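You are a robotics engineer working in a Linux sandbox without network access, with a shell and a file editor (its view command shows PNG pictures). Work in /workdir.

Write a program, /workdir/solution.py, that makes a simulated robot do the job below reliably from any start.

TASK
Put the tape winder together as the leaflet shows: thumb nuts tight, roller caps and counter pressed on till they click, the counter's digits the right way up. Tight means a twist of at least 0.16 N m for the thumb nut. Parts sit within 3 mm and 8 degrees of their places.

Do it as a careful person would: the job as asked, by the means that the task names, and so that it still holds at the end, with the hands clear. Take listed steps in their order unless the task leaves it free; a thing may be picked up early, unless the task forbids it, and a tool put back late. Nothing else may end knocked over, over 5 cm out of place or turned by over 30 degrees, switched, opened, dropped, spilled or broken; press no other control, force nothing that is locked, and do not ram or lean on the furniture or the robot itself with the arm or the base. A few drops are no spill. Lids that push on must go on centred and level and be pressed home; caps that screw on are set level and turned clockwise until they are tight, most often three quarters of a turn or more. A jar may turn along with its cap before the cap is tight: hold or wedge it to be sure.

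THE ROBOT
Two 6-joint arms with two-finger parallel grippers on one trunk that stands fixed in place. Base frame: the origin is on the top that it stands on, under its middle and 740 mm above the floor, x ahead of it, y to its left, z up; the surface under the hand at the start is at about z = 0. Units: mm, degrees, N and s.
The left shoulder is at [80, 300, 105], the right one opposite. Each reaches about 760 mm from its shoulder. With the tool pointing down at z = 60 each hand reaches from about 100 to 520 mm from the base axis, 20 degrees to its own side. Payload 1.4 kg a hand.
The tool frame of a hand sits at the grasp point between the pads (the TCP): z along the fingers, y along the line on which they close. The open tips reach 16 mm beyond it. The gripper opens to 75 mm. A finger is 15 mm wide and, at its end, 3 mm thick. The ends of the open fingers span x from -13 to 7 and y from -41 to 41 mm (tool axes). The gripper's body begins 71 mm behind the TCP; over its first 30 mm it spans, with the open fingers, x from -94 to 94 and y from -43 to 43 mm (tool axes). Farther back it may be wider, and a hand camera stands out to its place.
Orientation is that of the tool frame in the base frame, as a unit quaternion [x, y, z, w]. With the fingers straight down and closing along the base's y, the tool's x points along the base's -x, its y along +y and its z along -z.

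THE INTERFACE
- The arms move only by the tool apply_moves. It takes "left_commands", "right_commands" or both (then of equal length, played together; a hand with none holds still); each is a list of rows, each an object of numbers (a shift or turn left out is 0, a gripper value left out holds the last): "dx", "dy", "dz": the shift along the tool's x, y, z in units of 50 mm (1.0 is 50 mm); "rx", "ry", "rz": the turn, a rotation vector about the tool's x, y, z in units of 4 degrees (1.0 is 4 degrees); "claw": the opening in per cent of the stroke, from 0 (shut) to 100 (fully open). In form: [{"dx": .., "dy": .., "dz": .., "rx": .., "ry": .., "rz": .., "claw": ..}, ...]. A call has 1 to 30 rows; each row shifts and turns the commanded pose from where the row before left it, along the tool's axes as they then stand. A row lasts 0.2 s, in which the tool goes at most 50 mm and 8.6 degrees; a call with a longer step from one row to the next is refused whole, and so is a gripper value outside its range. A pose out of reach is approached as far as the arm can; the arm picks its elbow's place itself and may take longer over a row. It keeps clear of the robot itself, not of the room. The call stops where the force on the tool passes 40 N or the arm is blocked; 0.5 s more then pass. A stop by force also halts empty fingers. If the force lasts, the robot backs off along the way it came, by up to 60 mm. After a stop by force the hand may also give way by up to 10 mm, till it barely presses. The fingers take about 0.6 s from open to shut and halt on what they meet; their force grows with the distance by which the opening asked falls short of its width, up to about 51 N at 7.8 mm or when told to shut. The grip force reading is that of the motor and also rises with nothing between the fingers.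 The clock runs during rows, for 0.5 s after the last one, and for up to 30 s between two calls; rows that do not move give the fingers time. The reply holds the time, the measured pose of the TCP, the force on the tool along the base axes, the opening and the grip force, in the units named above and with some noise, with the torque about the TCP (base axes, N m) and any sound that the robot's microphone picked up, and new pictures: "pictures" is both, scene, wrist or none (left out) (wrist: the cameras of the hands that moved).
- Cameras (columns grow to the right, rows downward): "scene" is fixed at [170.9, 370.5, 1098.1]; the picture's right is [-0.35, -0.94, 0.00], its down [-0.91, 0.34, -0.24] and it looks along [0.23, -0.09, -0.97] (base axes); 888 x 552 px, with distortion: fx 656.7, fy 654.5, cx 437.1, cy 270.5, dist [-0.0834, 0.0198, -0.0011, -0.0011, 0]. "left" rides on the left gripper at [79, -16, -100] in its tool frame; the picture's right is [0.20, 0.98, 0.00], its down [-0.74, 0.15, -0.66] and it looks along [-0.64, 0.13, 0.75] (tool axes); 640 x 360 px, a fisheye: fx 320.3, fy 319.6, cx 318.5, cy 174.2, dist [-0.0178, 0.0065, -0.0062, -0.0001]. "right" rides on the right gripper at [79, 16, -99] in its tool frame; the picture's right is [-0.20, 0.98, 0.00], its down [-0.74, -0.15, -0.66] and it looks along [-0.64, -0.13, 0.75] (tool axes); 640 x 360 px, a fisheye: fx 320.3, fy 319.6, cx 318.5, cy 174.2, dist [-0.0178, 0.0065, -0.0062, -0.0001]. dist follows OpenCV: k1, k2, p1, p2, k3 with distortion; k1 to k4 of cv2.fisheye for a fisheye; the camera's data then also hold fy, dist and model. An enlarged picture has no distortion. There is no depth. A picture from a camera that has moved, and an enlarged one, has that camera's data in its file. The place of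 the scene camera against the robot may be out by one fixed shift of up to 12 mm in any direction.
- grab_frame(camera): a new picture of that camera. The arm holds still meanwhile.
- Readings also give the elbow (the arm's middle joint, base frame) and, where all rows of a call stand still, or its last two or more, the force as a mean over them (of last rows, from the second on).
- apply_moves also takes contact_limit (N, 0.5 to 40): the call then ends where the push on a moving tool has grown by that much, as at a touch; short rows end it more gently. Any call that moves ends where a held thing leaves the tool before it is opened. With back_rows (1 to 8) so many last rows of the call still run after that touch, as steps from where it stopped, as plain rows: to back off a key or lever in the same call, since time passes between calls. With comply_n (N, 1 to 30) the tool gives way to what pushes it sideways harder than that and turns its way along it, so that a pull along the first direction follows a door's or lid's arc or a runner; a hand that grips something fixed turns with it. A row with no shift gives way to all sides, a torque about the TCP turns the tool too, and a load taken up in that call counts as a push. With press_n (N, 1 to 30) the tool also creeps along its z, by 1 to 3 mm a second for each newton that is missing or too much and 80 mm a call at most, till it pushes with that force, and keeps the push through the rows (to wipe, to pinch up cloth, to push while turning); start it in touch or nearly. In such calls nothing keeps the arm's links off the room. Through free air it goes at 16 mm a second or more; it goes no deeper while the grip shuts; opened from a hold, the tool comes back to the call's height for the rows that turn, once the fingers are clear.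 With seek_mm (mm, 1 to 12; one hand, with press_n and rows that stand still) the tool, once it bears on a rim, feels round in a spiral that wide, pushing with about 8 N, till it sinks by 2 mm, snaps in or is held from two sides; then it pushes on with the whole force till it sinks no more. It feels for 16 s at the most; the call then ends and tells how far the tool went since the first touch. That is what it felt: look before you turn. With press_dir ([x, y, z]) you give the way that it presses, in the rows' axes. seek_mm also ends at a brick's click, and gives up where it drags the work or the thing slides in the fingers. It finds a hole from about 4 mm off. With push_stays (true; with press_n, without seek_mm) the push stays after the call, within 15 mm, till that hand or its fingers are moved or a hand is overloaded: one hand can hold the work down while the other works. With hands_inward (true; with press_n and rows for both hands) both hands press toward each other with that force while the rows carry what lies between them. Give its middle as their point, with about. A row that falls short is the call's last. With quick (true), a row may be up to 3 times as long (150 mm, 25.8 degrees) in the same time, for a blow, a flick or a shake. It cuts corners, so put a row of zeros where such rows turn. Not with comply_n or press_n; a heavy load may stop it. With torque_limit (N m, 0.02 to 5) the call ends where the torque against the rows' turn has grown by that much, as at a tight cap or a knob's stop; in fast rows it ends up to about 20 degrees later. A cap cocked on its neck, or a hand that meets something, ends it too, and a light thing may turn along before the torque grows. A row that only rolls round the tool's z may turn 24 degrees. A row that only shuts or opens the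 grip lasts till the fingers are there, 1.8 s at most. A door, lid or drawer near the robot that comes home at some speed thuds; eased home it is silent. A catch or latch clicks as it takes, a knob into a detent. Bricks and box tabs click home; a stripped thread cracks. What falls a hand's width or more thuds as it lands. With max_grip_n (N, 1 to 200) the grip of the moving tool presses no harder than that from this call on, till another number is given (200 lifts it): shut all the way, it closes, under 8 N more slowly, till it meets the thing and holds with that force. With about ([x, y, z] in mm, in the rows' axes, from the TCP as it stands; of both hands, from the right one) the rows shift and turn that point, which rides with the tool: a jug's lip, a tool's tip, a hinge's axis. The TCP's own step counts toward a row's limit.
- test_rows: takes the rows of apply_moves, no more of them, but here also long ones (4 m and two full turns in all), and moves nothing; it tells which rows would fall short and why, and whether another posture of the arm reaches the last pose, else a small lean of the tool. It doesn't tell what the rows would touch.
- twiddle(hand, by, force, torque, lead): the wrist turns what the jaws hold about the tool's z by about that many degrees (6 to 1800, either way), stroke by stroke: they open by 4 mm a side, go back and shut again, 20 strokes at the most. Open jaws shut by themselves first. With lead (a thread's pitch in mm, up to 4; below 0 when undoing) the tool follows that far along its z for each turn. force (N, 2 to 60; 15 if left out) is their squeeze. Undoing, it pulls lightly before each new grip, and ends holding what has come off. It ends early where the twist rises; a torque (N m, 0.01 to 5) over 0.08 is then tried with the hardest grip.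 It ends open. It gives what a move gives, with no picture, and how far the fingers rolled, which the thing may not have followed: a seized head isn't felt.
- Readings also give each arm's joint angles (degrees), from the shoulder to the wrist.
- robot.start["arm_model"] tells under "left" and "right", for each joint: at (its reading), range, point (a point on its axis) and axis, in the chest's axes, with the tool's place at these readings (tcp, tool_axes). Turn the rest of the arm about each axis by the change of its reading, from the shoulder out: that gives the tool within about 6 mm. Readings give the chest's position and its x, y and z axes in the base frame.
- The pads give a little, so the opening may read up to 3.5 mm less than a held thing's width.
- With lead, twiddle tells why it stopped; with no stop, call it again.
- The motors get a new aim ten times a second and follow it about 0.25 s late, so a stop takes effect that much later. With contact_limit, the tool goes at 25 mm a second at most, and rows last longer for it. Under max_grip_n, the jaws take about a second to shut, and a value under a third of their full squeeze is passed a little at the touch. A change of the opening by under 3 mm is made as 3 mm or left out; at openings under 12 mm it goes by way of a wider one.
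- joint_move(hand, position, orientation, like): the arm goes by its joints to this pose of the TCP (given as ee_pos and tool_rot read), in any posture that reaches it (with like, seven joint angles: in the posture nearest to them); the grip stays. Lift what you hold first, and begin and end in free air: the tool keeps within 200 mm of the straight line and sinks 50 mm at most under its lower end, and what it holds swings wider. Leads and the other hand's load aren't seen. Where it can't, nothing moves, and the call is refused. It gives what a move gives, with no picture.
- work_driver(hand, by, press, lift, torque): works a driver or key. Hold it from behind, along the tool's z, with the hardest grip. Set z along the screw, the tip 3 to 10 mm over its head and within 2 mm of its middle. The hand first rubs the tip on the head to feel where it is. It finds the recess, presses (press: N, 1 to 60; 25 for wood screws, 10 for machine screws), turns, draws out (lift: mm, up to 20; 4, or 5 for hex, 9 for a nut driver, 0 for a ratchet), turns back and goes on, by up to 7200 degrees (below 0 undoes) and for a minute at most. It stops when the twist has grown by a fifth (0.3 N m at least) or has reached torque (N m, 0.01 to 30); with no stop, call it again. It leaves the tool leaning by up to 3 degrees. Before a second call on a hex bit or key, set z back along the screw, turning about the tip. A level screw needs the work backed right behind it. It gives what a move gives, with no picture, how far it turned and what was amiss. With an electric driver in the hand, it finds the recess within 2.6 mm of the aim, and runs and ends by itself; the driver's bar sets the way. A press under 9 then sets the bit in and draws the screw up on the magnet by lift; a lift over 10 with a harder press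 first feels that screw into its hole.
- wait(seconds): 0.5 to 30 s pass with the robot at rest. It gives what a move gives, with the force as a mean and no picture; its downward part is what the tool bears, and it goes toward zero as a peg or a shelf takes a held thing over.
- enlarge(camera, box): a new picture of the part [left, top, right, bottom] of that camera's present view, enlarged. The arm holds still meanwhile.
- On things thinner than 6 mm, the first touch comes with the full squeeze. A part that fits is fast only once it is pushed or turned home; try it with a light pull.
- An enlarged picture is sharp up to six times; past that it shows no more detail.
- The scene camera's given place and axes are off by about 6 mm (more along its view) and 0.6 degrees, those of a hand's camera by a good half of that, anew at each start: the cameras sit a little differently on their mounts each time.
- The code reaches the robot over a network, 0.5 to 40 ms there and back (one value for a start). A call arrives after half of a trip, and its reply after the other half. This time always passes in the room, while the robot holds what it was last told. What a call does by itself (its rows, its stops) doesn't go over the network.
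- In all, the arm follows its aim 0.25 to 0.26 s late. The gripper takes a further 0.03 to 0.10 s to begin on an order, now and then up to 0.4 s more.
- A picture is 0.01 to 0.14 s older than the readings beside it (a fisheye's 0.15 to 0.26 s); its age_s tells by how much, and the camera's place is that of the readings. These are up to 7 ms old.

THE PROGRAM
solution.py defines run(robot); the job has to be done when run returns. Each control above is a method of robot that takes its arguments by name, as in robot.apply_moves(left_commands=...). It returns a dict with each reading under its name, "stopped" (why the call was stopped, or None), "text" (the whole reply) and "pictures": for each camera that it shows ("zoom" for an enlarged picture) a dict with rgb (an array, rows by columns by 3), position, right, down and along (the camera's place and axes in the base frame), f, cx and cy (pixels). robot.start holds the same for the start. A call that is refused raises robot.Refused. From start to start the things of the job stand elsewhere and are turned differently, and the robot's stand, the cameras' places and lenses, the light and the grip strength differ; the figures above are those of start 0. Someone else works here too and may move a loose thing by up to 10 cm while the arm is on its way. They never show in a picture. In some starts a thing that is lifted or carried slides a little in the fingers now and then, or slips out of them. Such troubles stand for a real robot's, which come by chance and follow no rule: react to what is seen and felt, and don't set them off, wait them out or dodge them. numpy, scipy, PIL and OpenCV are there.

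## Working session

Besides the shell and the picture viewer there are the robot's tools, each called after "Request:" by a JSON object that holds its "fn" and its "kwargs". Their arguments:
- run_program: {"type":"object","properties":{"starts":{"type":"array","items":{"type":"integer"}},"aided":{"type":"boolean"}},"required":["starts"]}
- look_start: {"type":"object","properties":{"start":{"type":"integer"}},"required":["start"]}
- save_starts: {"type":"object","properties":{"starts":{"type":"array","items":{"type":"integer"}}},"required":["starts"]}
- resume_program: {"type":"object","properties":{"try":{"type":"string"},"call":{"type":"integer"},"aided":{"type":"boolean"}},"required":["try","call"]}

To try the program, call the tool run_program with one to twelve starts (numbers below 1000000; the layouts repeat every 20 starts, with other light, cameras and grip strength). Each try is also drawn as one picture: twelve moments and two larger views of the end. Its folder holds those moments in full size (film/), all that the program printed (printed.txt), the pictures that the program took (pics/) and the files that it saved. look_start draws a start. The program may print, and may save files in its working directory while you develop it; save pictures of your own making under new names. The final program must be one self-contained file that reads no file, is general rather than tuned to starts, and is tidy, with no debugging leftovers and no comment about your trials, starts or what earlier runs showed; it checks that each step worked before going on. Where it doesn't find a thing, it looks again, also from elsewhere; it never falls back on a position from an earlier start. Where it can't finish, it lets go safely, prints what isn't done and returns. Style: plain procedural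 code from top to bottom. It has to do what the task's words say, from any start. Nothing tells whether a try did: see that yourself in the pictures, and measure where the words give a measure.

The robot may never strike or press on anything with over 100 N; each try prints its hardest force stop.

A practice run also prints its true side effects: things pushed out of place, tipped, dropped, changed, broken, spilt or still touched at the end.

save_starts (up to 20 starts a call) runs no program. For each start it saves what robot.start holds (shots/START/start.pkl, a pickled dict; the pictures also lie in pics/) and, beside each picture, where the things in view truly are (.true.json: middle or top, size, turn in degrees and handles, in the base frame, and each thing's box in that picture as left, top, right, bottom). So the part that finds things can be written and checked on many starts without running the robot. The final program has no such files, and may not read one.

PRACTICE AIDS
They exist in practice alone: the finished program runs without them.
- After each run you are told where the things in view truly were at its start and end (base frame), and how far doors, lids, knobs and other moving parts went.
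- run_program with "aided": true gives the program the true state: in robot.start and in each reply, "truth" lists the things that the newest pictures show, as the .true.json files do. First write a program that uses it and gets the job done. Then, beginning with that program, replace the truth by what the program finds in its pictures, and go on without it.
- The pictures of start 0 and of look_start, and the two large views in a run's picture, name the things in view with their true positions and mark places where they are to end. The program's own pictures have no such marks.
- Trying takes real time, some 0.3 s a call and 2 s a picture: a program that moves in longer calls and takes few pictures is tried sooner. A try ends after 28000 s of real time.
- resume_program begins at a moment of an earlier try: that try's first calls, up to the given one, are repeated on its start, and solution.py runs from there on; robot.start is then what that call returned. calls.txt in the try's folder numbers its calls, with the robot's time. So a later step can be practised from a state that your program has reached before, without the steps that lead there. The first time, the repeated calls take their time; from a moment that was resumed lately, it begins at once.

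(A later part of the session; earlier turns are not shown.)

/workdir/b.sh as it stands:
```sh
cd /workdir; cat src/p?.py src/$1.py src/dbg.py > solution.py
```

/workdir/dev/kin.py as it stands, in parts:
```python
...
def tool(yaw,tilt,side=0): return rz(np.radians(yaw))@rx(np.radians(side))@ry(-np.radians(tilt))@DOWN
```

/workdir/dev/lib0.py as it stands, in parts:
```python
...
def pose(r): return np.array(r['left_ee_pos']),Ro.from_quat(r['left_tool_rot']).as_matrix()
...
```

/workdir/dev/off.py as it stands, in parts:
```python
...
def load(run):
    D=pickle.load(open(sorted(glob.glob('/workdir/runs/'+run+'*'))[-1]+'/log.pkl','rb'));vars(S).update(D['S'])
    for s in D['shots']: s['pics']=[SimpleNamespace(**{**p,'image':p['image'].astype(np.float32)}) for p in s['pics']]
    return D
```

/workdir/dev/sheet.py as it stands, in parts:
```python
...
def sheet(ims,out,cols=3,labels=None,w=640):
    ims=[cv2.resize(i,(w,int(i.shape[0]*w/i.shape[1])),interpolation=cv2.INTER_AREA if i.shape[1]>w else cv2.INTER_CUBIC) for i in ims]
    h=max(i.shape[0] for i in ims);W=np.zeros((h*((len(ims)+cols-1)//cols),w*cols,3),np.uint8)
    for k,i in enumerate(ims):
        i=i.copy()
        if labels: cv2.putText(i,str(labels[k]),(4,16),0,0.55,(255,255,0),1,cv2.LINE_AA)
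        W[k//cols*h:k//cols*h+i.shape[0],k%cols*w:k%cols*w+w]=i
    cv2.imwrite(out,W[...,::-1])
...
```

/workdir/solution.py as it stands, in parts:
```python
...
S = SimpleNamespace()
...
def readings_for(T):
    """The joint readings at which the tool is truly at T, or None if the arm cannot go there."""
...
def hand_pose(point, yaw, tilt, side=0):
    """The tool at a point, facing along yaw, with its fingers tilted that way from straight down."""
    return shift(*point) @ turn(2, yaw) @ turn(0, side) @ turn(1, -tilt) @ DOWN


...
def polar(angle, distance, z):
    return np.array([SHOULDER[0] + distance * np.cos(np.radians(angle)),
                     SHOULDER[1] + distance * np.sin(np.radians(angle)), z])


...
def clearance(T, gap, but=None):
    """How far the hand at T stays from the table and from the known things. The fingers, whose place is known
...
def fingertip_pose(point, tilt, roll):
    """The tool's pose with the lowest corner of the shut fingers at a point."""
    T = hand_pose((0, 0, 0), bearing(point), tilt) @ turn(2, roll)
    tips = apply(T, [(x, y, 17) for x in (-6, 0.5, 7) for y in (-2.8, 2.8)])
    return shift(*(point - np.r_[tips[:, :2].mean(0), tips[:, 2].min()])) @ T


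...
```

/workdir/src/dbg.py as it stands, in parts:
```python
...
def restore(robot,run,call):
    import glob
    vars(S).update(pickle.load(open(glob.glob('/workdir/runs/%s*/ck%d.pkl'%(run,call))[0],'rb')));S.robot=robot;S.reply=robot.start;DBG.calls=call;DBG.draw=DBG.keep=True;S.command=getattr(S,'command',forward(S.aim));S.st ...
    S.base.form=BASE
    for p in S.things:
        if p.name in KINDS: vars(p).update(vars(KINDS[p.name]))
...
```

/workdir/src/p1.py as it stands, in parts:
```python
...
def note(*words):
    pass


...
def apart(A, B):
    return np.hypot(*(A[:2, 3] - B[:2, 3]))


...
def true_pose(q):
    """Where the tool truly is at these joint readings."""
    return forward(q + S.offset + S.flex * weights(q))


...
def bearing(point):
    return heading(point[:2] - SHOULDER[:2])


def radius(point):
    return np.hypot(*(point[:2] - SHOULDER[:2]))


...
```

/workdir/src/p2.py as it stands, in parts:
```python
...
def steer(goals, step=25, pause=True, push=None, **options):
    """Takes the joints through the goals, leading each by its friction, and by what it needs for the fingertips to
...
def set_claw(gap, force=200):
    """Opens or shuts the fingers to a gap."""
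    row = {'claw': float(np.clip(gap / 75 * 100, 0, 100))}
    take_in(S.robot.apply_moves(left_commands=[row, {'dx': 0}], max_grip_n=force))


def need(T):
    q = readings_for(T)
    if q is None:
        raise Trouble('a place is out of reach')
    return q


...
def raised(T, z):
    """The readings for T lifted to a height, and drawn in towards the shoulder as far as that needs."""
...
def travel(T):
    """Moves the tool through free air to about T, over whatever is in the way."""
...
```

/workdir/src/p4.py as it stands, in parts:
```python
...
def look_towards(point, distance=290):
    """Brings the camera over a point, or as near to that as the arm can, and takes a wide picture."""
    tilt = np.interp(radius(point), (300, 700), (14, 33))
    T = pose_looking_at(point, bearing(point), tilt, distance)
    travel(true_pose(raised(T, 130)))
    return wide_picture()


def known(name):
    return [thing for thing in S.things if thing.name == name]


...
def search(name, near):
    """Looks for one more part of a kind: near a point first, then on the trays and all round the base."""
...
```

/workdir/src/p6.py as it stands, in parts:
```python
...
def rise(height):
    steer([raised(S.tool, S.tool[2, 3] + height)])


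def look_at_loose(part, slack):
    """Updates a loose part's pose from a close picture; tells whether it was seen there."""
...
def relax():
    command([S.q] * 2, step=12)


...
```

```bash
cd /workdir; cat dev/v.py; d=$(ls -d runs/030_start9*); ls $d | head -30; ls $d/v*.jpg | wc -l; ls $d/film | head -20; cat shots/9/pics/*scene*.true.json | python3 -c "
import json,sys
d=json.load(sys.stdin)
for t in (d if isinstance(d,list) else d.get('things',d)): print(str(t)[:200])
"
```

```text
import sys,glob,cv2,os
sys.path.insert(0,'/workdir/dev');from sheet import sheet
d=sorted(glob.glob('/workdir/runs/'+sys.argv[1]+'*'))[-1]
fs=[f for f in(d+'/v%03d.jpg'%i for i in eval(sys.argv[2])) if os.path.exists(f)]
sheet([cv2.imread(f)[...,::-1] for f in fs],'/workdir/pics/s.png',int(sys.argv[3]) if len(sys.argv)>3 else 3,None,int(sys.argv[4]) if len(sys.argv)>4 else 500)
calls.txt
ck106.pkl
ck148.pkl
ck56.pkl
film
film.png
log.pkl
log.txt
pics
printed.txt
solution.py
v000.jpg
v001.jpg
v002.jpg
v003.jpg
v004.jpg
v005.jpg
v006.jpg
v007.jpg
v008.jpg
v009.jpg
v010.jpg
v011.jpg
v012.jpg
v013.jpg
v014.jpg
v015.jpg
v016.jpg
v017.jpg
v018.jpg
92
00_0s.png
01_30s.png
02_53s.png
03_94s.png
04_121s.png
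05_153s.png
06_196s.png
07_251s.png
08_316s.png
09_418s.png
10_518s.png
11_639s.png
{'name': 'winder base', 'centre': [447.0, 295.0, 34.0], 'size': [270.0, 160.0, 67.0], 'yaw': -138.0, 'tilt': 0, 'foot_top_z': [0.0, 67.0], 'box': [355, 241, 529, 383]}
{'name': 'lower flange', 'centre': [778.0, 445.0, 14.0], 'size': [90.0, 90.0, 20.0], 'yaw': -135.0, 'tilt': 0, 'foot_top_z': [4.0, 24.0], 'box': [210, 384, 274, 439]}
{'name': 'lower flange', 'centre': [693.0, 361.0, 14.0], 'size': [90.0, 90.0, 20.0], 'yaw': -135.0, 'tilt': 0, 'foot_top_z': [4.0, 24.0], 'box': [269, 333, 327, 382]}
{'name': 'full roll', 'centre': [701.0, 539.0, 14.0], 'size': [58.0, 58.0, 20.0], 'yaw': -135.0, 'tilt': 0, 'foot_top_z': [4.0, 24.0], 'box': [271, 435, 317, 481]}
{'name': 'upper flange', 'centre': [375.0, 42.0, 12.0], 'size': [90.0, 90.0, 16.0], 'yaw': -135.0, 'tilt': 0, 'foot_top_z': [4.0, 20.0]}
{'name': 'empty core', 'centre': [647.0, 484.0, 14.0], 'size': [34.0, 34.0, 20.0], 'yaw': -135.0, 'tilt': 0, 'foot_top_z': [4.0, 24.0], 'box': [319, 403, 344, 432]}
{'name': 'crank flange', 'centre': [290.0, -42.0, 12.0], 'size': [90.0, 90.0, 16.0], 'yaw': -135.0, 'tilt': 0, 'foot_top_z': [4.0, 20.0], 'box': [472, 160, 512, 185]}
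{'name': 'guide roller', 'centre': [331.0, 120.0, 16.0], 'size': [20.0, 20.0, 24.0], 'yaw': -135.0, 'tilt': 0, 'foot_top_z': [4.0, 28.0], 'box': [486, 216, 494, 233]}
{'name': 'guide roller', 'centre': [293.0, 82.0, 16.0], 'size': [20.0, 20.0, 24.0], 'yaw': -135.0, 'tilt': 0, 'foot_top_z': [4.0, 28.0], 'box': [498, 201, 509, 218]}
{'name': 'guide roller', 'centre': [255.0, 44.0, 16.0], 'size': [20.0, 20.0, 24.0], 'yaw': -135.0, 'tilt': 0, 'foot_top_z': [4.0, 28.0], 'box': [512, 191, 523, 203]}
{'name': 'thumb nut', 'centre': [170.0, 47.0, 13.0], 'size': [30.0, 30.0, 18.0], 'yaw': 135.0, 'tilt': 0, 'foot_top_z': [4.0, 22.0], 'box': [551, 185, 567, 199]}
{'name': 'thumb nut', 'centre': [214.0, 3.0, 13.0], 'size': [30.0, 30.0, 18.0], 'yaw': 135.0, 'tilt': 0, 'foot_top_z': [4.0, 22.0], 'box': [524, 174, 538, 182]}
{'name': 'roller cap', 'centre': [287.0, 164.0, 11.0], 'size': [16.0, 16.0, 14.0], 'yaw': 135.0, 'tilt': 0, 'foot_top_z': [4.0, 18.0], 'box': [513, 234, 522, 245]}
{'name': 'roller cap', 'centre': [249.0, 126.0, 11.0], 'size': [16.0, 16.0, 14.0], 'yaw': 135.0, 'tilt': 0, 'foot_top_z': [4.0, 18.0], 'box': [527, 219, 536, 229]}
{'name': 'roller cap', 'centre': [211.0, 88.0, 11.0], 'size': [16.0, 16.0, 14.0], 'yaw': 135.0, 'tilt': 0, 'foot_top_z': [4.0, 18.0], 'box': [541, 204, 550, 213]}
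{'name': 'counter', 'centre': [595.0, 433.0, 23.0], 'size': [40.0, 32.0, 37.0], 'yaw': -135.0, 'tilt': 0, 'foot_top_z': [4.0, 41.0], 'box': [346, 361, 381, 400]}
```

```bash
cd /workdir; python3 - <<'E'
import sys;sys.path.insert(0,'dev')
import cv2,glob
d=glob.glob('runs/030_start9*')[0]
E
python3 dev/v.py 030_start9 "range(0,12)" 4 400
```

```text
(no output)
```

View /workdir/pics/s.png

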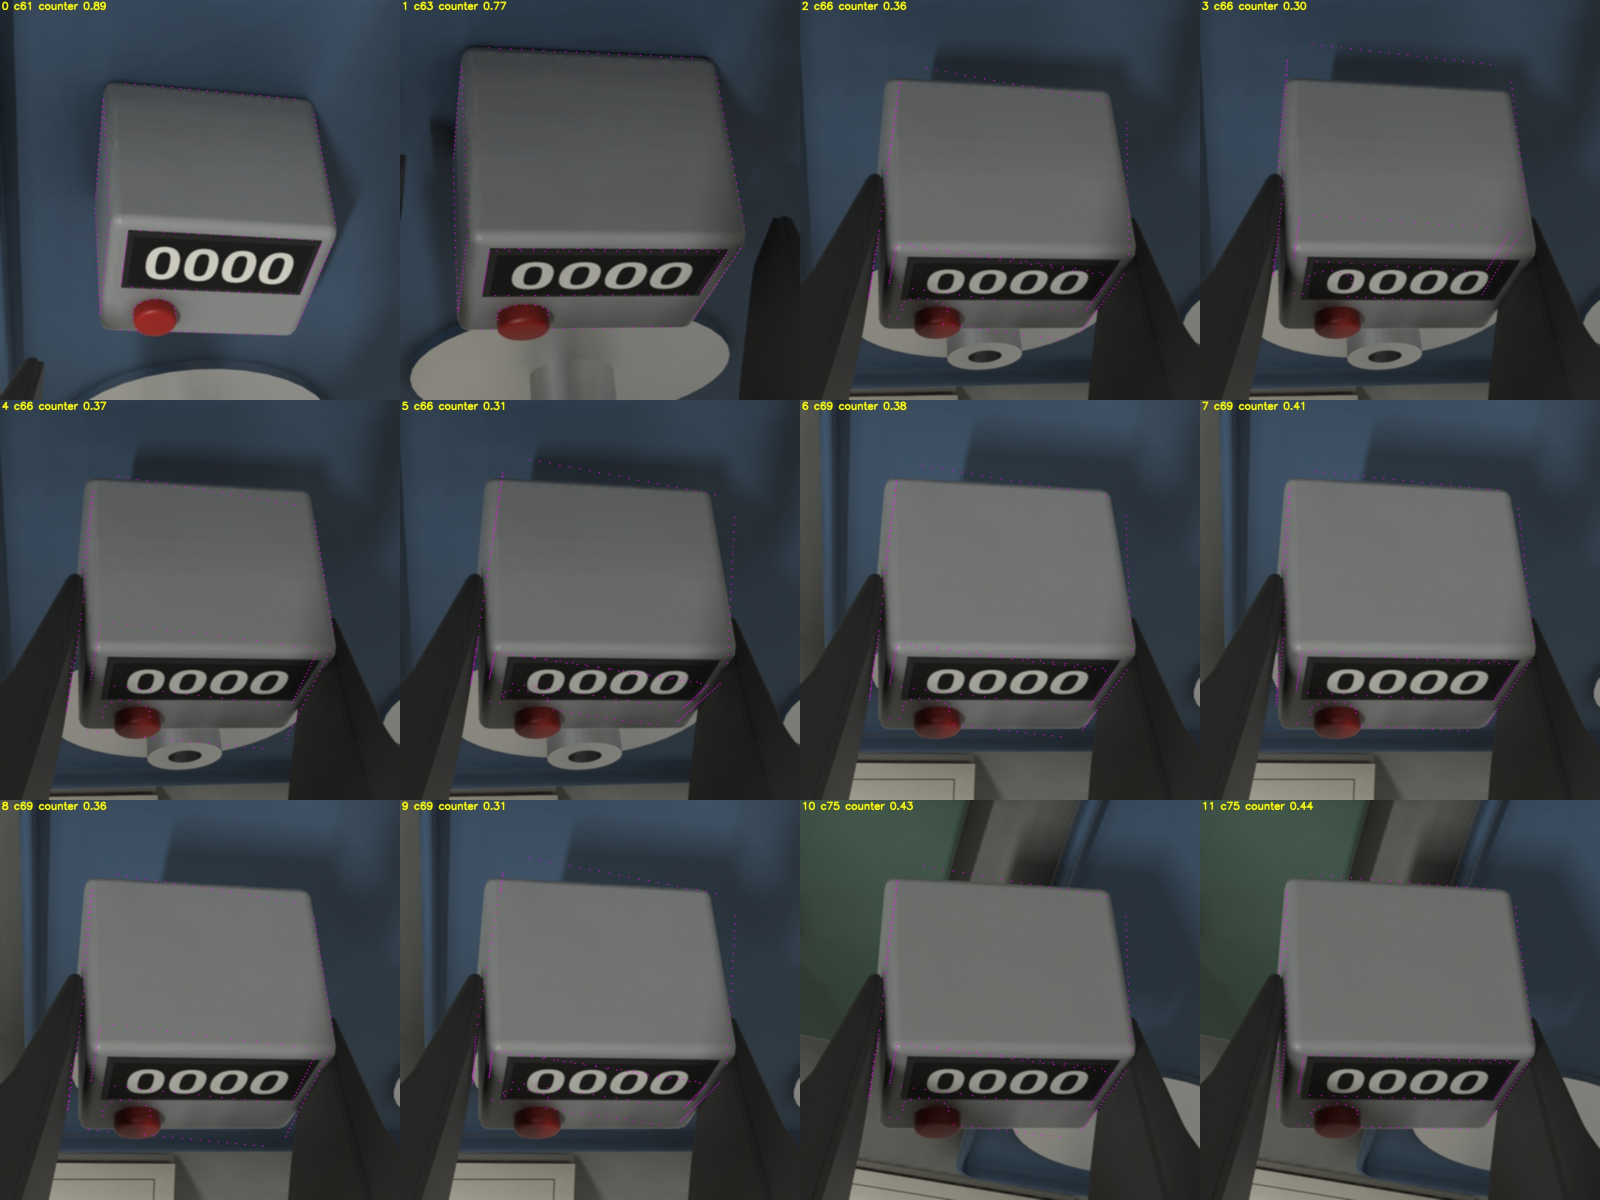

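```bash
cd /workdir; d=$(ls -d runs/030_start9*); sed -n 20,90p $d/log.txt | sed 's/np.float64//g' | cut -c1-200
```

```text
[56] ===== counter None
[56] plan counter ((-44.477510234923045), 22, 10) 26.44
[61] loose counter [600.68 438.9    1.28] moved [0.88 2.38 0.17] 0.89 0.3
[63] loose counter [600.03 439.14  -0.06] moved [-0.65  0.24 -1.35] 0.77 0.78
[63] grasp miss [ 0.74 -0.39  1.13 -0.46 -0.15  0.05]
[64] gap 41.4 40 32.0
[66] held counter [ 1.21 -0.12  0.72  0.12 -1.29 -1.53] 0.36
[66] TROUBLE the counter was not seen in the fingers
[69] held counter [ 1.74 -1.34  1.04  0.17 -2.41 -1.11] 0.38
[69] not seen in the fingers
[72] TROUBLE a place is out of reach
[75] held counter [ 1.67 -1.03  0.9   0.21 -2.22 -1.35] 0.43
[75] not seen in the fingers
[78] TROUBLE a place is out of reach
[81] held counter [ 1.69 -0.95  0.84  0.24 -2.26 -1.39] 0.44
[81] not seen in the fingers
[84] TROUBLE a place is out of reach
[87] held counter [ 2.41  1.08 -0.24  0.09 -6.82  1.68] 0.53
[89] held counter [ 1.28 -0.45  0.42  0.04 -1.9  -1.8 ] 0.75
[92] base [-1.03 -0.26  0.39  0.08 -0.05 -0.18] 0.78
[92] held? [ 0.07  0.07  0.06  0.36 -0.07 -0.1 ] 0.83
[93] held counter [-0.03 -0.07  0.14  0.2   0.11  0.08] 0.79
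[95] base [ 0.1  -0.27 -0.18  0.11 -0.09  0.21] 0.76
[95] held? [ 0.1   0.09 -0.07  0.19 -0.18 -0.14] 0.82
[95] line up [-0.73  8.46 -3.7 ] askew 0.41
[96]    settle [-0.74  1.45 -3.69] -> [-0.59  0.75 -0.35] [-0.06  0.    0.    0.08  0.    0.  ]
[97] base [ 0.36  0.35 -0.37  0.09 -0.01 -0.18] 0.76
[97] held? [ 0.07  0.08 -0.07  0.21 -0.13 -0.12] 0.79
[97] line up [ 0.01  8.15 -0.34] askew 0.38
[98] lowered [-0.33 -1.88  2.   -1.11 -1.15  0.31] inside 5.5 [-2.6, -0.1, 0.6]
[101] press 10 [0.9, -0.2, 12.4] [ 1.11 -1.36  0.75 -0.26 -0.12  0.24]
[102]    >> apply_moves {} | heard: snap
[102] press 16 [1.3, 3.0, 16.8] [ 1.97 -3.45 -1.62 -0.51 -0.88  0.44]
[106] base [-0.28 -0.05 -0.1   0.09 -0.01  0.05] 0.85
[106] on seat counter [ 0.03 -0.35 -0.35  0.57 -0.23 -0.33] 0.93 0.39
[106] ===== lower flange None
[106] plan lower flange None inf
[109] tray [690.48 445.35   0.     0.     0.    45.  ] 0.6
[109] drag 25 -90 [-60.43  55.82   0.  ]
[113] loose lower flange [700.67 364.84   2.41] moved [ 6.18 -0.51 -0.76] 0.72 0.27
[115] finger [-5.43 -1.41 -1.75] [0.5, 0.4, 3.5]
[116] finger [ 1.76 -1.11 -2.17] [6.2, -0.3, 4.0]
[117] loose lower flange [690.6  377.93   0.42] moved [ 2.63 -6.96 -1.99] 0.75 0.29
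[118] finger [-1.06  0.45 -1.85] [4.3, 0.1, 3.3]
[119] loose lower flange [671.77 394.85   0.74] moved [ 4.18 -4.85  0.32] 0.76 0.28
[120] finger [ 0.34  0.41 -1.34] [7.3, 1.0, 3.3]
[121] loose lower flange [655.06 407.29   1.41] moved [ 1.81 -7.57  0.66] 0.75 0.27
[123] plan lower flange ((0.22077654888294873), 34, 0) 12.37
[127] loose lower flange [654.29 407.03   1.09] moved [-0.78 -0.26 -0.31] 0.85 0.28
[129] loose lower flange [654.06 406.47  -0.77] moved [-0.23 -0.56 -1.86] 0.91 0.28
[130]    settle [ 0.57  2.14 -0.85] -> [ 0.77 -0.73 -0.74] [-0.06  0.09  0.    0.08  0.    0.  ]
[130] grasp miss [-1.3  -0.61 -0.34 -0.09 -0.77 -0.04]
[131] gap 23.0 24 31.5
[133] held lower flange [ 0.14  0.09  0.97  0.14 -0.56 -0.  ] 0.83
[136] base [ 0.89  0.29 -0.72 -0.07 -0.05 -0.05] 0.82
[136] held? [ 0.03 -0.03 -0.08 -0.03  0.06 -0.  ] 0.84
[138] base [ 0.09 -0.24  0.29  0.02 -0.09 -0.06] 0.82
[138] held? [ 0.04 -0.03 -0.07  0.    0.02 -0.  ] 0.85
[138] line up [ 0.79  5.33 -4.62] askew 1.12
[139]    settle [ 0.8  -1.74 -4.58] -> [ 0.76 -2.12 -2.03] [-0.06  0.09  0.   -0.15  0.    0.  ]
[140]    settle [ 0.76 -2.12 -2.03] -> [ 0.47 -2.01 -0.78] [-0.06  0.09  0.   -0.2   0.    0.  ]
[141] base [ 0.05  0.51  0.28 -0.06 -0.04  0.06] 0.77
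[141] held? [ 0.03 -0.03 -0.08 -0.03  0.04 -0.  ] 0.82
[141] line up [ 0.93  4.82 -1.03] askew 0.33
[142] lowered [  1.23  -1.25  41.35  -2.37   0.46 129.92] inside 47.5 [-0.1, 0.2, -0.5]
[143] down [  0.38  -0.35  19.99  -0.73   0.14 129.82] [1.9, 0.8, 1.2]
[144] down [  0.43  -0.5    0.58  -0.64   0.   129.89] [1.2, 0.9, 5.0]
[148] base [ 0.6   0.19 -0.43 -0.12 -0.12 -0.04] 0.75
[148] on seat lower flange [ 0.24 -0.18  0.37  0.04  0.05 -0.  ] 0.8 0.28
[148] ===== lower flange None
[148] plan lower flange None inf
```

```bash
cd /workdir; cat > dev/vc.py <<'E'
import sys,glob,cv2,os,re
sys.path.insert(0,'/workdir/dev');from sheet import sheet
# overlays by call range: needs index file
d=sorted(glob.glob('/workdir/runs/'+sys.argv[1]+'*'))[-1]
a,b=int(sys.argv[2]),int(sys.argv[3])
idx=[l.split() for l in open(d+'/vindex.txt')]
fs=[d+'/v%03d.jpg'%int(i[0]) for i in idx if a<=int(i[1])<=b][:16]
sheet([cv2.imread(f)[...,::-1] for f in fs],'/workdir/pics/s.png',int(sys.argv[4]) if len(sys.argv)>4 else 4,None,int(sys.argv[5]) if len(sys.argv)>5 else 380)
E
python3 dev/v.py 030_start9 "range(44,52)" 4 380
```

```text
(no output)
```

View /workdir/pics/s.png

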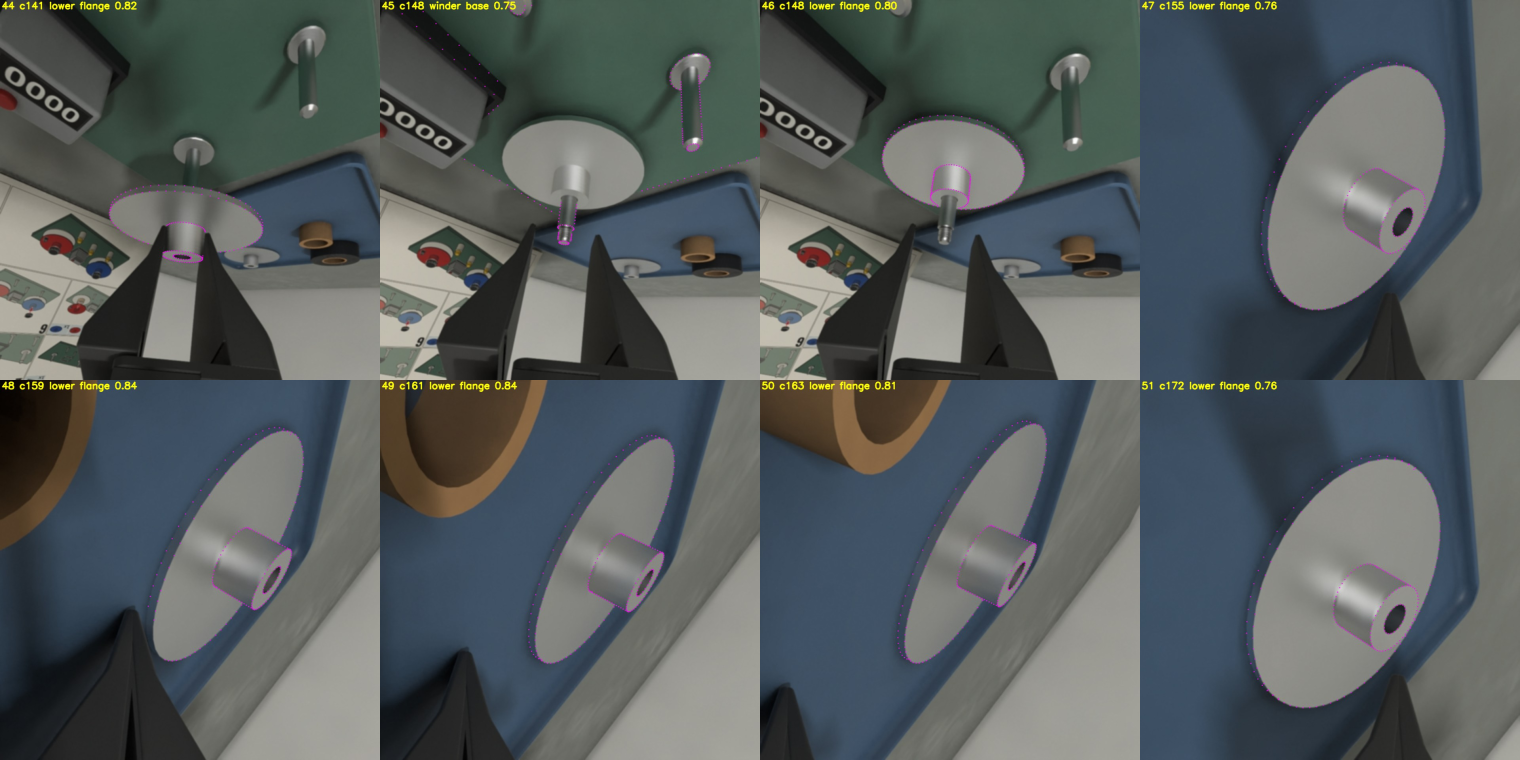

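```bash
cd /workdir; python3 - <<'E'
import glob,re,numpy as np
for f in sorted(glob.glob('runs/0*/log.txt')):
    L=open(f).read().replace('np.float64','').split('\n')
    for i,l in enumerate(L):
        if re.match(r'\[\d+\] drag',l):
            P=[];name=''
            for m in L[i+1:i+14]:
                if 'loose' in m:
                    g=re.search(r'loose ([a-z ]+) \[(.*?)\].*\] ([\d.]+)',m)
                    if g and float(g.group(3))>.5: P.append(np.array(g.group(2).split(),float));name=g.group(1)
                if 'plan' in m: break
            w=re.findall(r'\[(.*?)\]',l)[-1]
            try: w=np.linalg.norm(np.array(w.split(),float))
            except: w=0
            if len(P)>0: print(f.split('/')[1],name,l.split('drag')[1].split('[')[0],'r=%d'%np.hypot(P[0][0]-60,P[0][1]-300),'want %d got %d'%(w,np.linalg.norm(P[-1]-P[0])),len(P))
E
```

```text
017_start2 lower flange  25 -90  r=627 want 79 got 48 3
018_start2 lower flange  25 -90  r=627 want 56 got 55 7
020_start4 lower flange  40 -90  r=691 want 136 got 126 7
020_start4 full roll  35 -90  r=639 want 32 got 29 2
022_start4 full roll  35 -90  r=639 want 99 got 98 6
024_start4 full roll  35 -90  r=639 want 99 got 94 6
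030_start10 lower flange  35 0  r=640 want 91 got 54 3
030_start10 full roll  30 -90  r=626 want 79 got 55 3
030_start12 lower flange  25 -90  r=639 want 82 got 77 4
030_start12 lower flange  50 90  r=734 want 95 got 0 1
030_start12 lower flange  50 90  r=734 want 157 got 0 1
030_start12 lower flange  45 -90  r=733 want 139 got 31 3
030_start12 lower flange  40 -90  r=701 want 142 got 130 6
030_start13 lower flange  40 -90  r=697 want 153 got 142 6
030_start13 full roll  40 -90  r=656 want 108 got 103 5
030_start9 lower flange  25 -90  r=643 want 82 got 62 4
030_start9 lower flange  50 90  r=739 want 77 got 0 4
030_start9 lower flange  50 90  r=739 want 84 got 0 1
030_start9 lower flange  50 90  r=740 want 84 got 0 1
030_start9 lower flange  50 90  r=741 want 78 got 1 4
030_start9 lower flange  50 90  r=741 want 84 got 0 1
030_start9 lower flange  50 90  r=741 want 80 got 0 1
030_start9 lower flange  50 90  r=741 want 80 got 0 4
030_start9 lower flange  50 90  r=742 want 84 got 0 1
030_start9 lower flange  50 90  r=742 want 80 got 0 4
030_start9 lower flange  50 90  r=743 want 87 got 0 1
030_start9 lower flange  50 90  r=744 want 85 got 0 1
```

```bash
cd /workdir; cat dev/off.py; cat > dev/r1.py <<'E'
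import sys,pickle,glob;sys.path.insert(0,'/workdir')
exec(open('/workdir/solution.py').read().split('# ================= development')[0])
np.set_printoptions(precision=1,suppress=True,linewidth=200)
vars(S).update(pickle.load(open(glob.glob('/workdir/runs/030_start9*/ck148.pkl')[0],'rb')))
print(S.offset,S.flex)
S.things=[]
for tilt in range(35,66,5):
    row=[]
    for roll in (-110,-90,-70,-50,50,70,90,110):
        r=max([r for r in range(560,780,2) if readings_for(fingertip_pose(polar(10,r,5),tilt,roll)) is not None],default=0)
        row.append('%d/%d'%(r,clearance(fingertip_pose(polar(10,600,5),tilt,roll),0)))
    print(tilt,row)
for t in (10,20,30,40):
  for z in (20,60,130,200):
    rs=[r for r in range(50,780,5) if readings_for(hand_pose(polar(0,r,z),0,t)) is not None]
    print(t,z,min(rs),max(rs),end=' | ')
  print()
E
python3 dev/r1.py
```

```text
import glob,os,sys,pickle,time,json
sys.path.insert(0,'/workdir/dev');from sheet import sheet
src=''.join(open(f).read() for f in sorted(glob.glob('/workdir/src/p?.py')))+'\nif "run" not in globals():\n    def run(r): pass\n'+open('/workdir/src/dbg.py').read()
exec(src)
def note(*w): print(*[round(float(x),2) if isinstance(x,(float,np.floating)) else x for x in w])
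os.makedirs('/workdir/runs/off',exist_ok=True);os.chdir('/workdir/runs/off')
def load(run):
    D=pickle.load(open(sorted(glob.glob('/workdir/runs/'+run+'*'))[-1]+'/log.pkl','rb'));vars(S).update(D['S'])
    for s in D['shots']: s['pics']=[SimpleNamespace(**{**p,'image':p['image'].astype(np.float32)}) for p in s['pics']]
    return D
[-0.  -0.7  0.2 -1.6  0.5 -3. ] [-0.   0.1 -0.   0.5  0.2 -0. ]
35 ['682/25', '668/40', '652/41', '640/40', '640/26', '652/37', '668/40', '682/25']
40 ['702/15', '688/33', '674/34', '662/30', '662/14', '674/27', '688/33', '702/15']
45 ['720/5', '708/25', '694/26', '684/20', '684/3', '694/17', '708/25', '720/5']
50 ['736/-3', '726/17', '714/18', '704/10', '704/-8', '714/6', '726/17', '736/-3']
55 ['750/-13', '740/8', '730/10', '722/0', '722/-20', '730/-3', '740/8', '750/-13']
60 ['762/-23', '754/0', '746/1', '738/-10', '738/-31', '746/-14', '754/0', '762/-23']
65 ['772/-33', '766/-8', '758/-6', '752/-21', '752/-44', '758/-24', '766/-8', '772/-33']
10 20 50 505 | 10 60 50 485 | 10 130 110 415 | Traceback (most recent call last):
  File "/workdir/dev/r1.py", line 16, in <module>
    print(t,z,min(rs),max(rs),end=' | ')
              ~~~^^^^
ValueError: min() iterable argument is empty
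```

```bash
cd /workdir; cat > src/t10.py <<'E'
def run(robot):
    restore(robot,'030_start9',148)
    part=[p for p in known('lower flange') if p.seat is None][0]
    set_claw(0)
    first=True
    for tilt,roll,force,off in ((50,-90,4,32),(50,90,9,32),(50,-90,9,32),(45,90,4,36),(45,-90,4,36),(45,-90,9,36),(45,-70,4,36),(40,90,4,36),(40,-90,4,36),(50,90,9,30),(50,-90,9,30),(55,-90,9,30)):
        def place():
            foot=part.pose[:3,3]
            return polar(bearing(foot),radius(foot)-off,foot[2]+3)
        try:
            T=fingertip_pose(place(),tilt,roll)
            need(T)
            travel(true_pose(raised(T,T[2,3]+40)))
            look_at_loose(part,8)
            start=place();before=part.pose.copy()
            steer([raised(fingertip_pose(start,tilt,roll),T[2,3]+12)])
            steer([need(fingertip_pose(start,tilt,roll))],push=(0,0,-force+1))
            note('finger',(S.tool-fingertip_pose(start,tilt,roll))[:3,3],S.reply['left_contact_force'])
            a=S.tool[:3,3].copy()
            way=polar(bearing(start),radius(start)-8,start[2])-start
            steer([need(fingertip_pose(start+s*way,tilt,roll)) for s in (.5,1)],step=8,pause=False,push=1.5*way/8+(0,0,-force))
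            note('finger',(S.tool-fingertip_pose(start+way,tilt,roll))[:3,3],S.reply['left_contact_force'])
            look_at_loose(part,6)
            note('RESULT',tilt,roll,force,'r',radius(before[:3,3]),'finger',np.linalg.norm((S.tool[:3,3]-a)[:2]),'part',apart(before,part.pose))
            relax();rise(35)
        except Trouble as t: note('RESULT',tilt,roll,force,t)
E
sh b.sh t10
```

```text
(no output)
```

Request:
{"fn": "resume_program", "kwargs": {"try": "030_start9", "call": 148}}

```text
start 9: the program ran to its end; ended at 307 s after 40 calls; force stops 0; side effects: none; picture: runs/031_start9/film.png
truly, at the start (base frame, mm): winder base middle [447.0, 295.0, 34.0], turned -138.0 degrees; lower flange middle [778.0, 445.0, 14.0], turned -135.0 degrees; lower flange middle [693.0, 361.0, 14.0], turned -135.0 degrees; full roll middle [701.0, 539.0, 14.0], turned -135.0 degrees; upper flange middle [375.0, 42.0, 12.0], turned -135.0 degrees; empty core middle [647.0, 484.0, 14.0], turned -135.0 degrees; crank flange middle [290.0, -42.0, 12.0], turned -135.0 degrees; guide roller middle [331.0, 120.0, 16.0], turned -135.0 degrees; guide roller middle [293.0, 82.0, 16.0], turned -135.0 degrees; guide roller middle [255.0, 44.0, 16.0], turned -135.0 degrees; thumb nut middle [170.0, 47.0, 13.0], turned 135.0 degrees; thumb nut middle [214.0, 3.0, 13.0], turned 135.0 degrees; roller cap middle [287.0, 164.0, 11.0], turned 135.0 degrees; roller cap middle [249.0, 126.0, 11.0], turned 135.0 degrees; roller cap middle [211.0, 88.0, 11.0], turned 135.0 degrees; counter middle [595.0, 433.0, 23.0], turned -135.0 degrees
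truly, at the end (base frame, mm): winder base middle [447.0, 295.0, 34.0], turned -138.0 degrees; lower flange middle [782.0, 446.0, 14.0], turned -135.0 degrees; lower flange middle [524.0, 337.0, 28.0], turned -150.0 degrees; full roll middle [701.0, 539.0, 14.0], turned -135.0 degrees; upper flange middle [375.0, 42.0, 12.0], turned -135.0 degrees; empty core middle [646.0, 485.0, 14.0], turned -135.0 degrees; crank flange middle [290.0, -42.0, 12.0], turned -135.0 degrees; guide roller middle [331.0, 120.0, 16.0], turned -135.0 degrees; guide roller middle [293.0, 82.0, 16.0], turned -135.0 degrees; guide roller middle [255.0, 44.0, 16.0], turned -135.0 degrees; thumb nut middle [170.0, 47.0, 13.0], turned 135.0 degrees; thumb nut middle [214.0, 3.0, 13.0], turned 135.0 degrees; roller cap middle [287.0, 164.0, 11.0], turned 135.0 degrees; roller cap middle [249.0, 126.0, 11.0], turned 135.0 degrees; counter middle [467.0, 272.0, 33.0], turned -138.0 degrees; reel tray middle [692.0, 446.0, 6.0], turned -135.0 degrees
```

```bash
cd /workdir; grep -v settle runs/031_start9/log.txt | sed 's/np.float64//g' | cut -c1-170
```

```text
[150]    >> apply_moves {} | stops so far: 1 / stopped in row 19 (left hand): the arm was blocked; the commanded pose is now the measured one
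[150] RESULT 50 -90 4 stopped in row 19 (left hand): the arm was blocked; the commanded pose is now the measured one
[151]    >> apply_moves {} | stops so far: 1 / stopped in row 12 (left hand): the held thing left the tool; the commanded pose is now the measured one
[151] RESULT 50 90 9 stopped in row 12 (left hand): the held thing left the tool; the commanded pose is now the measured one
[152]    >> apply_moves {} | stops so far: 1
[153]    >> joint_move {'hand': 'left', 'position': [729.1996994685833, 438.1958838455466, 55.565244237605285], 'like': [-16.330308376184053, 61.33265665357277, 0.0, 46.9
[154] loose lower flange [783.86 450.77   1.43] moved [ 8.85  1.78 -2.84] 0.72 0.28
[155]    >> apply_moves {} | stops so far: 1
[156]    >> apply_moves {} | stops so far: 2 / stopped in row 6 (left hand): the arm was blocked (hand on something outside); the commanded pose is now the measured one
[156] RESULT 50 -90 9 stopped in row 6 (left hand): the arm was blocked (hand on something outside); the commanded pose is now the measured one
[157]    >> apply_moves {} | stops so far: 2
[158]    >> apply_moves {} | stops so far: 2
[159]    >> joint_move {'hand': 'left', 'position': [725.2726544282381, 438.0695954134586, 54.61391927176868], 'like': [-7.404230395396882, 66.61641004100935, 0.0, 33.078
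[160] loose lower flange [785.53 454.52   1.54] moved [1.67 3.76 0.12] 0.74 0.27
[161]    >> apply_moves {} | stops so far: 2
[162]    >> apply_moves {} | stops so far: 2
[162] finger [ 0.22  0.2  -3.05] [-4.5, -0.7, 3.1]
[163]    >> apply_moves {} | stops so far: 2
[163] finger [-0.42  0.75 -5.6 ] [6.7, 0.9, 2.8]
[164] loose lower flange [788.05 453.19  -0.54] moved [ 2.52 -1.33 -2.09] 0.79 0.3
[164] RESULT 45 90 4 r 741.8 finger 8.54 part 2.85
[165]    >> apply_moves {} | stops so far: 2
[166]    >> apply_moves {} | stops so far: 2
[167]    >> apply_moves {} | stops so far: 2
[168]    >> apply_moves {} | stops so far: 2
[169]    >> joint_move {'hand': 'left', 'position': [733.4381265606027, 436.0715511102185, 56.64681978246361], 'like': [-15.895836176013557, 69.87463380249987, 0.0, 27.07
[170] loose lower flange [789.96 450.28   1.23] moved [ 1.92 -2.91  1.77] 0.75 0.29
[171]    >> apply_moves {} | stops so far: 2
[171] RESULT 45 -90 4 a place is out of reach
[171] RESULT 45 -90 9 a place is out of reach
[171] RESULT 45 -70 4 a place is out of reach
[171] RESULT 40 90 4 a place is out of reach
[171] RESULT 40 -90 4 a place is out of reach
[172]    >> apply_moves {} | stops so far: 2
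[173]    >> apply_moves {} | stops so far: 2
[174]    >> joint_move {'hand': 'left', 'position': [746.1515986171705, 442.21599871961126, 53.56435607408716], 'like': [-7.502345001289244, 70.49552854476559, 0.0, 29.15
[175] loose lower flange [789.22 454.36   1.57] moved [-0.74  4.09  0.34] 0.75 0.28
[176]    >> apply_moves {} | stops so far: 2
[177]    >> apply_moves {} | stops so far: 3 / stopped in row 6 (left hand): the arm was blocked (hand on something outside); the commanded pose is now the measured one
[177] RESULT 50 90 9 stopped in row 6 (left hand): the arm was blocked (hand on something outside); the commanded pose is now the measured one
[178]    >> apply_moves {} | stops so far: 3
[179]    >> apply_moves {} | stops so far: 3
[180]    >> joint_move {'hand': 'left', 'position': [748.5161141143177, 443.2782697820995, 58.119909849218374], 'like': [-16.232443111909504, 70.59940771721378, 0.0, 28.8
[181] loose lower flange [793.07 449.92   7.14] moved [ 3.85 -4.44  5.56] 0.79 0.28
[182]    >> apply_moves {} | stops so far: 3
[183]    >> apply_moves {} | stops so far: 4 / stopped in row 6 (left hand): the arm was blocked (hand on something outside); the commanded pose is now the measured one
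[183] RESULT 50 -90 9 stopped in row 6 (left hand): the arm was blocked (hand on something outside); the commanded pose is now the measured one
[184]    >> apply_moves {} | stops so far: 4
[185]    >> joint_move {'hand': 'left', 'position': [748.833716675301, 439.70124781836654, 70.28436369174096], 'like': [-16.144219166768487, 63.25509428323697, 0.0, 44.52
[186] loose lower flange [789.55 448.55   0.24] moved [-3.52 -1.36 -6.9 ] 0.82 0.29
[187]    >> apply_moves {} | stops so far: 4
[188]    >> apply_moves {} | stops so far: 5 / stopped in row 7 (left hand): the arm was blocked (hand on something outside); the commanded pose is now the measured one
[188] RESULT 55 -90 9 stopped in row 7 (left hand): the arm was blocked (hand on something outside); the commanded pose is now the measured one
[188] real s 279.37 sim t 307.3
```

View /workdir/runs/031_start9/film.png

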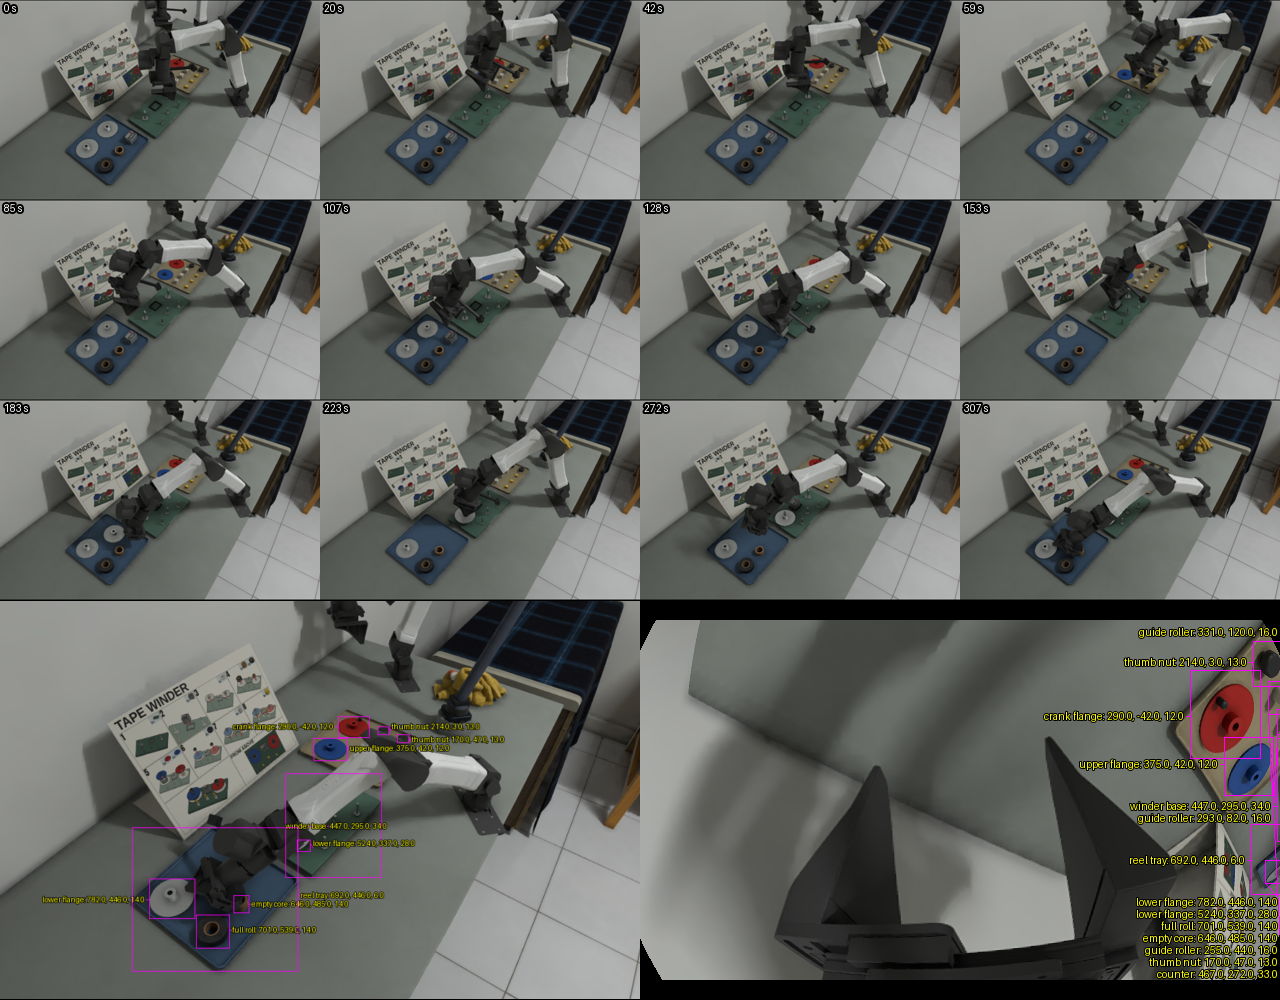

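```bash
cd /workdir; cat > dev/mv.py <<'E'
import sys;sys.path.insert(0,'/workdir/dev')
exec(open('/workdir/dev/off.py').read())
D=load(sys.argv[1])
np.set_printoptions(precision=1)
for m in D['moves']:
    if int(sys.argv[2])<=m['call']<=int(sys.argv[3]): print(m['call'],'t%.0f'%m['t'],'tool',m['tool'][:3,3],'r%d'%radius(m['tool'][:3,3]),'q',m['q'],'lead',m['aim']-m['q'],'F',m['F'],'gap',m['gap'],m['gf'],(m['stopped'] or '')[:40])
E
python3 dev/mv.py 031_start9 149 157
```

```text
149 t230 tool [523.4 340.8  76.4] r465 q [-6.8 23.8 89.9 35.7 81.2 -9.4] lead [-0.2 -0.9 -0.4  0.5  0.  -0. ] F [3.0, 1.3, -0.6] gap 7.0 54.3 
150 t234 tool [529.8 345.2  78.6] r471 q [-12.1  41.   60.5  66.4  80.7  45.6] lead [ -4.2  20.4 -13.5 -43.4   5.3  44.5] F [3.2, -0.8, 0.8] gap 7.7 53.7 stopped in row 19 (left hand): the arm w
151 t238 tool [590.6 384.8  67.5] r537 q [-10.3  47.7  51.5  54.9  85.2   1.6] lead [  3.1  13.6  -4.5 -31.9   7.8 -85.6] F [0.1, 0.2, -0.1] gap 0.0 41.3 stopped in row 12 (left hand): the held 
152 t244 tool [730.7 440.   63.5] r685 q [-16.3  60.6  46.5  23.7  86.1  89.9] lead [-0.1  0.7  0.5 -0.7 -0.1  0.2] F [1.2, 0.3, 0.9] gap 0.0 41.8 
153 t244 tool [730.5 440.4  63.6] r685 q [-16.3  60.7  46.2  23.9  86.1  89.9] lead [-0.   0.7  0.8 -0.9 -0.1  0.3] F [1.9, 2.0, 1.7] gap 0.0 41.6 
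155 t246 tool [739.8 441.3  35.1] r694 q [-16.2  65.2  44.1  21.3  86.2  90.4] lead [ 0.   1.2 -1.1 -0.3 -0.3  0.2] F [-10.3, -3.0, 0.2] gap 0.0 41.3 
156 t248 tool [743.6 442.6  21. ] r698 q [-16.3  66.5  45.6  17.2  85.7  90.4] lead [-0.2  4.5  2.9 10.   1.7 -2.2] F [1.0, 0.7, -0.5] gap 0.0 41.6 stopped in row 6 (left hand): the arm wa
157 t255 tool [712.5 433.   79.1] r665 q [ -6.8  63.6  31.7  43.6  93.2 -83.9] lead [-0.6  3.   1.4 -7.8 -0.6  0. ] F [7.7, 0.6, 0.6] gap 0.0 41.5 
```

```bash
cd /workdir; cat > src/t10.py <<'E'
def run(robot):
    restore(robot,'030_start9',106)
    part=min([p for p in known('lower flange') if p.seat is None],key=lambda p:radius(p.pose[:3,3]))
    look_towards(part.pose[:3,3])
    set_claw(0)
    for tilt,roll,force in ((35,-90,4),(45,-90,4),(50,-90,4),(55,-90,4),(35,90,4),(45,90,4),(50,90,4),(50,90,6),(50,-90,6),(50,-70,4),(45,-55,4),(50,-90,2.5)):
        def place():
            foot=part.pose[:3,3]
            return polar(bearing(foot),radius(foot)-30,foot[2]+3)
        try:
            T=fingertip_pose(place(),tilt,roll)
            need(T)
            travel(true_pose(raised(T,T[2,3]+30)))
            look_at_loose(part,8)
            start=place()
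            steer([raised(fingertip_pose(start,tilt,roll),T[2,3]+12)])
            steer([need(fingertip_pose(start,tilt,roll))],push=(0,0,-force+1))
            note('finger',(S.tool-fingertip_pose(start,tilt,roll))[:3,3],S.reply['left_contact_force'])
            look_at_loose(part,6)
            a=S.tool[:3,3].copy();before=part.pose.copy()
            way=np.array([-7,7,0.])
            steer([need(fingertip_pose(start+s*way,tilt,roll)) for s in (.5,1)],step=8,pause=False,push=1.5*way/8+(0,0,-force))
            note('finger',(S.tool-fingertip_pose(start+way,tilt,roll))[:3,3],S.reply['left_contact_force'])
            look_at_loose(part,6)
            note('RESULT',tilt,roll,force,'r',radius(before[:3,3]),'finger',(S.tool[:3,3]-a)[:2],'part',(part.pose-before)[:2,3])
            relax();rise(35)
        except Trouble as t: note('RESULT',tilt,roll,force,t)
E
sh b.sh t10
```

```text
(no output)
```

Request:
{"fn": "resume_program", "kwargs": {"try": "030_start9", "call": 106}}

```text
start 9: the program ran to its end; ended at 306 s after 126 calls; force stops 0; side effects: none; picture: runs/032_start9/film.png
truly, at the start (base frame, mm): winder base middle [447.0, 295.0, 34.0], turned -138.0 degrees; lower flange middle [778.0, 445.0, 14.0], turned -135.0 degrees; lower flange middle [693.0, 361.0, 14.0], turned -135.0 degrees; full roll middle [701.0, 539.0, 14.0], turned -135.0 degrees; upper flange middle [375.0, 42.0, 12.0], turned -135.0 degrees; empty core middle [647.0, 484.0, 14.0], turned -135.0 degrees; crank flange middle [290.0, -42.0, 12.0], turned -135.0 degrees; guide roller middle [331.0, 120.0, 16.0], turned -135.0 degrees; guide roller middle [293.0, 82.0, 16.0], turned -135.0 degrees; guide roller middle [255.0, 44.0, 16.0], turned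 -135.0 degrees; thumb nut middle [170.0, 47.0, 13.0], turned 135.0 degrees; thumb nut middle [214.0, 3.0, 13.0], turned 135.0 degrees; roller cap middle [287.0, 164.0, 11.0], turned 135.0 degrees; roller cap middle [249.0, 126.0, 11.0], turned 135.0 degrees; roller cap middle [211.0, 88.0, 11.0], turned 135.0 degrees; counter middle [595.0, 433.0, 23.0], turned -135.0 degrees
truly, at the end (base frame, mm): winder base middle [447.0, 295.0, 34.0], turned -138.0 degrees; lower flange middle [778.0, 446.0, 14.0], turned -135.0 degrees; lower flange middle [684.0, 402.0, 14.0], turned -136.0 degrees; full roll middle [702.0, 539.0, 14.0], turned -135.0 degrees; upper flange middle [375.0, 42.0, 12.0], turned -135.0 degrees; empty core middle [647.0, 485.0, 14.0], turned -135.0 degrees; crank flange middle [290.0, -42.0, 12.0], turned -135.0 degrees; guide roller middle [331.0, 120.0, 16.0], turned -135.0 degrees; guide roller middle [293.0, 82.0, 16.0], turned -135.0 degrees; guide roller middle [255.0, 44.0, 16.0], turned -135.0 degrees; thumb nut middle [170.0, 47.0, 13.0], turned 135.0 degrees; thumb nut middle [214.0, 3.0, 13.0], turned 135.0 degrees; roller cap middle [287.0, 164.0, 11.0], turned 135.0 degrees; roller cap middle [249.0, 126.0, 11.0], turned 135.0 degrees; counter middle [467.0, 272.0, 33.0], turned -138.0 degrees; reel tray middle [693.0, 446.0, 6.0], turned -135.0 degrees
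```

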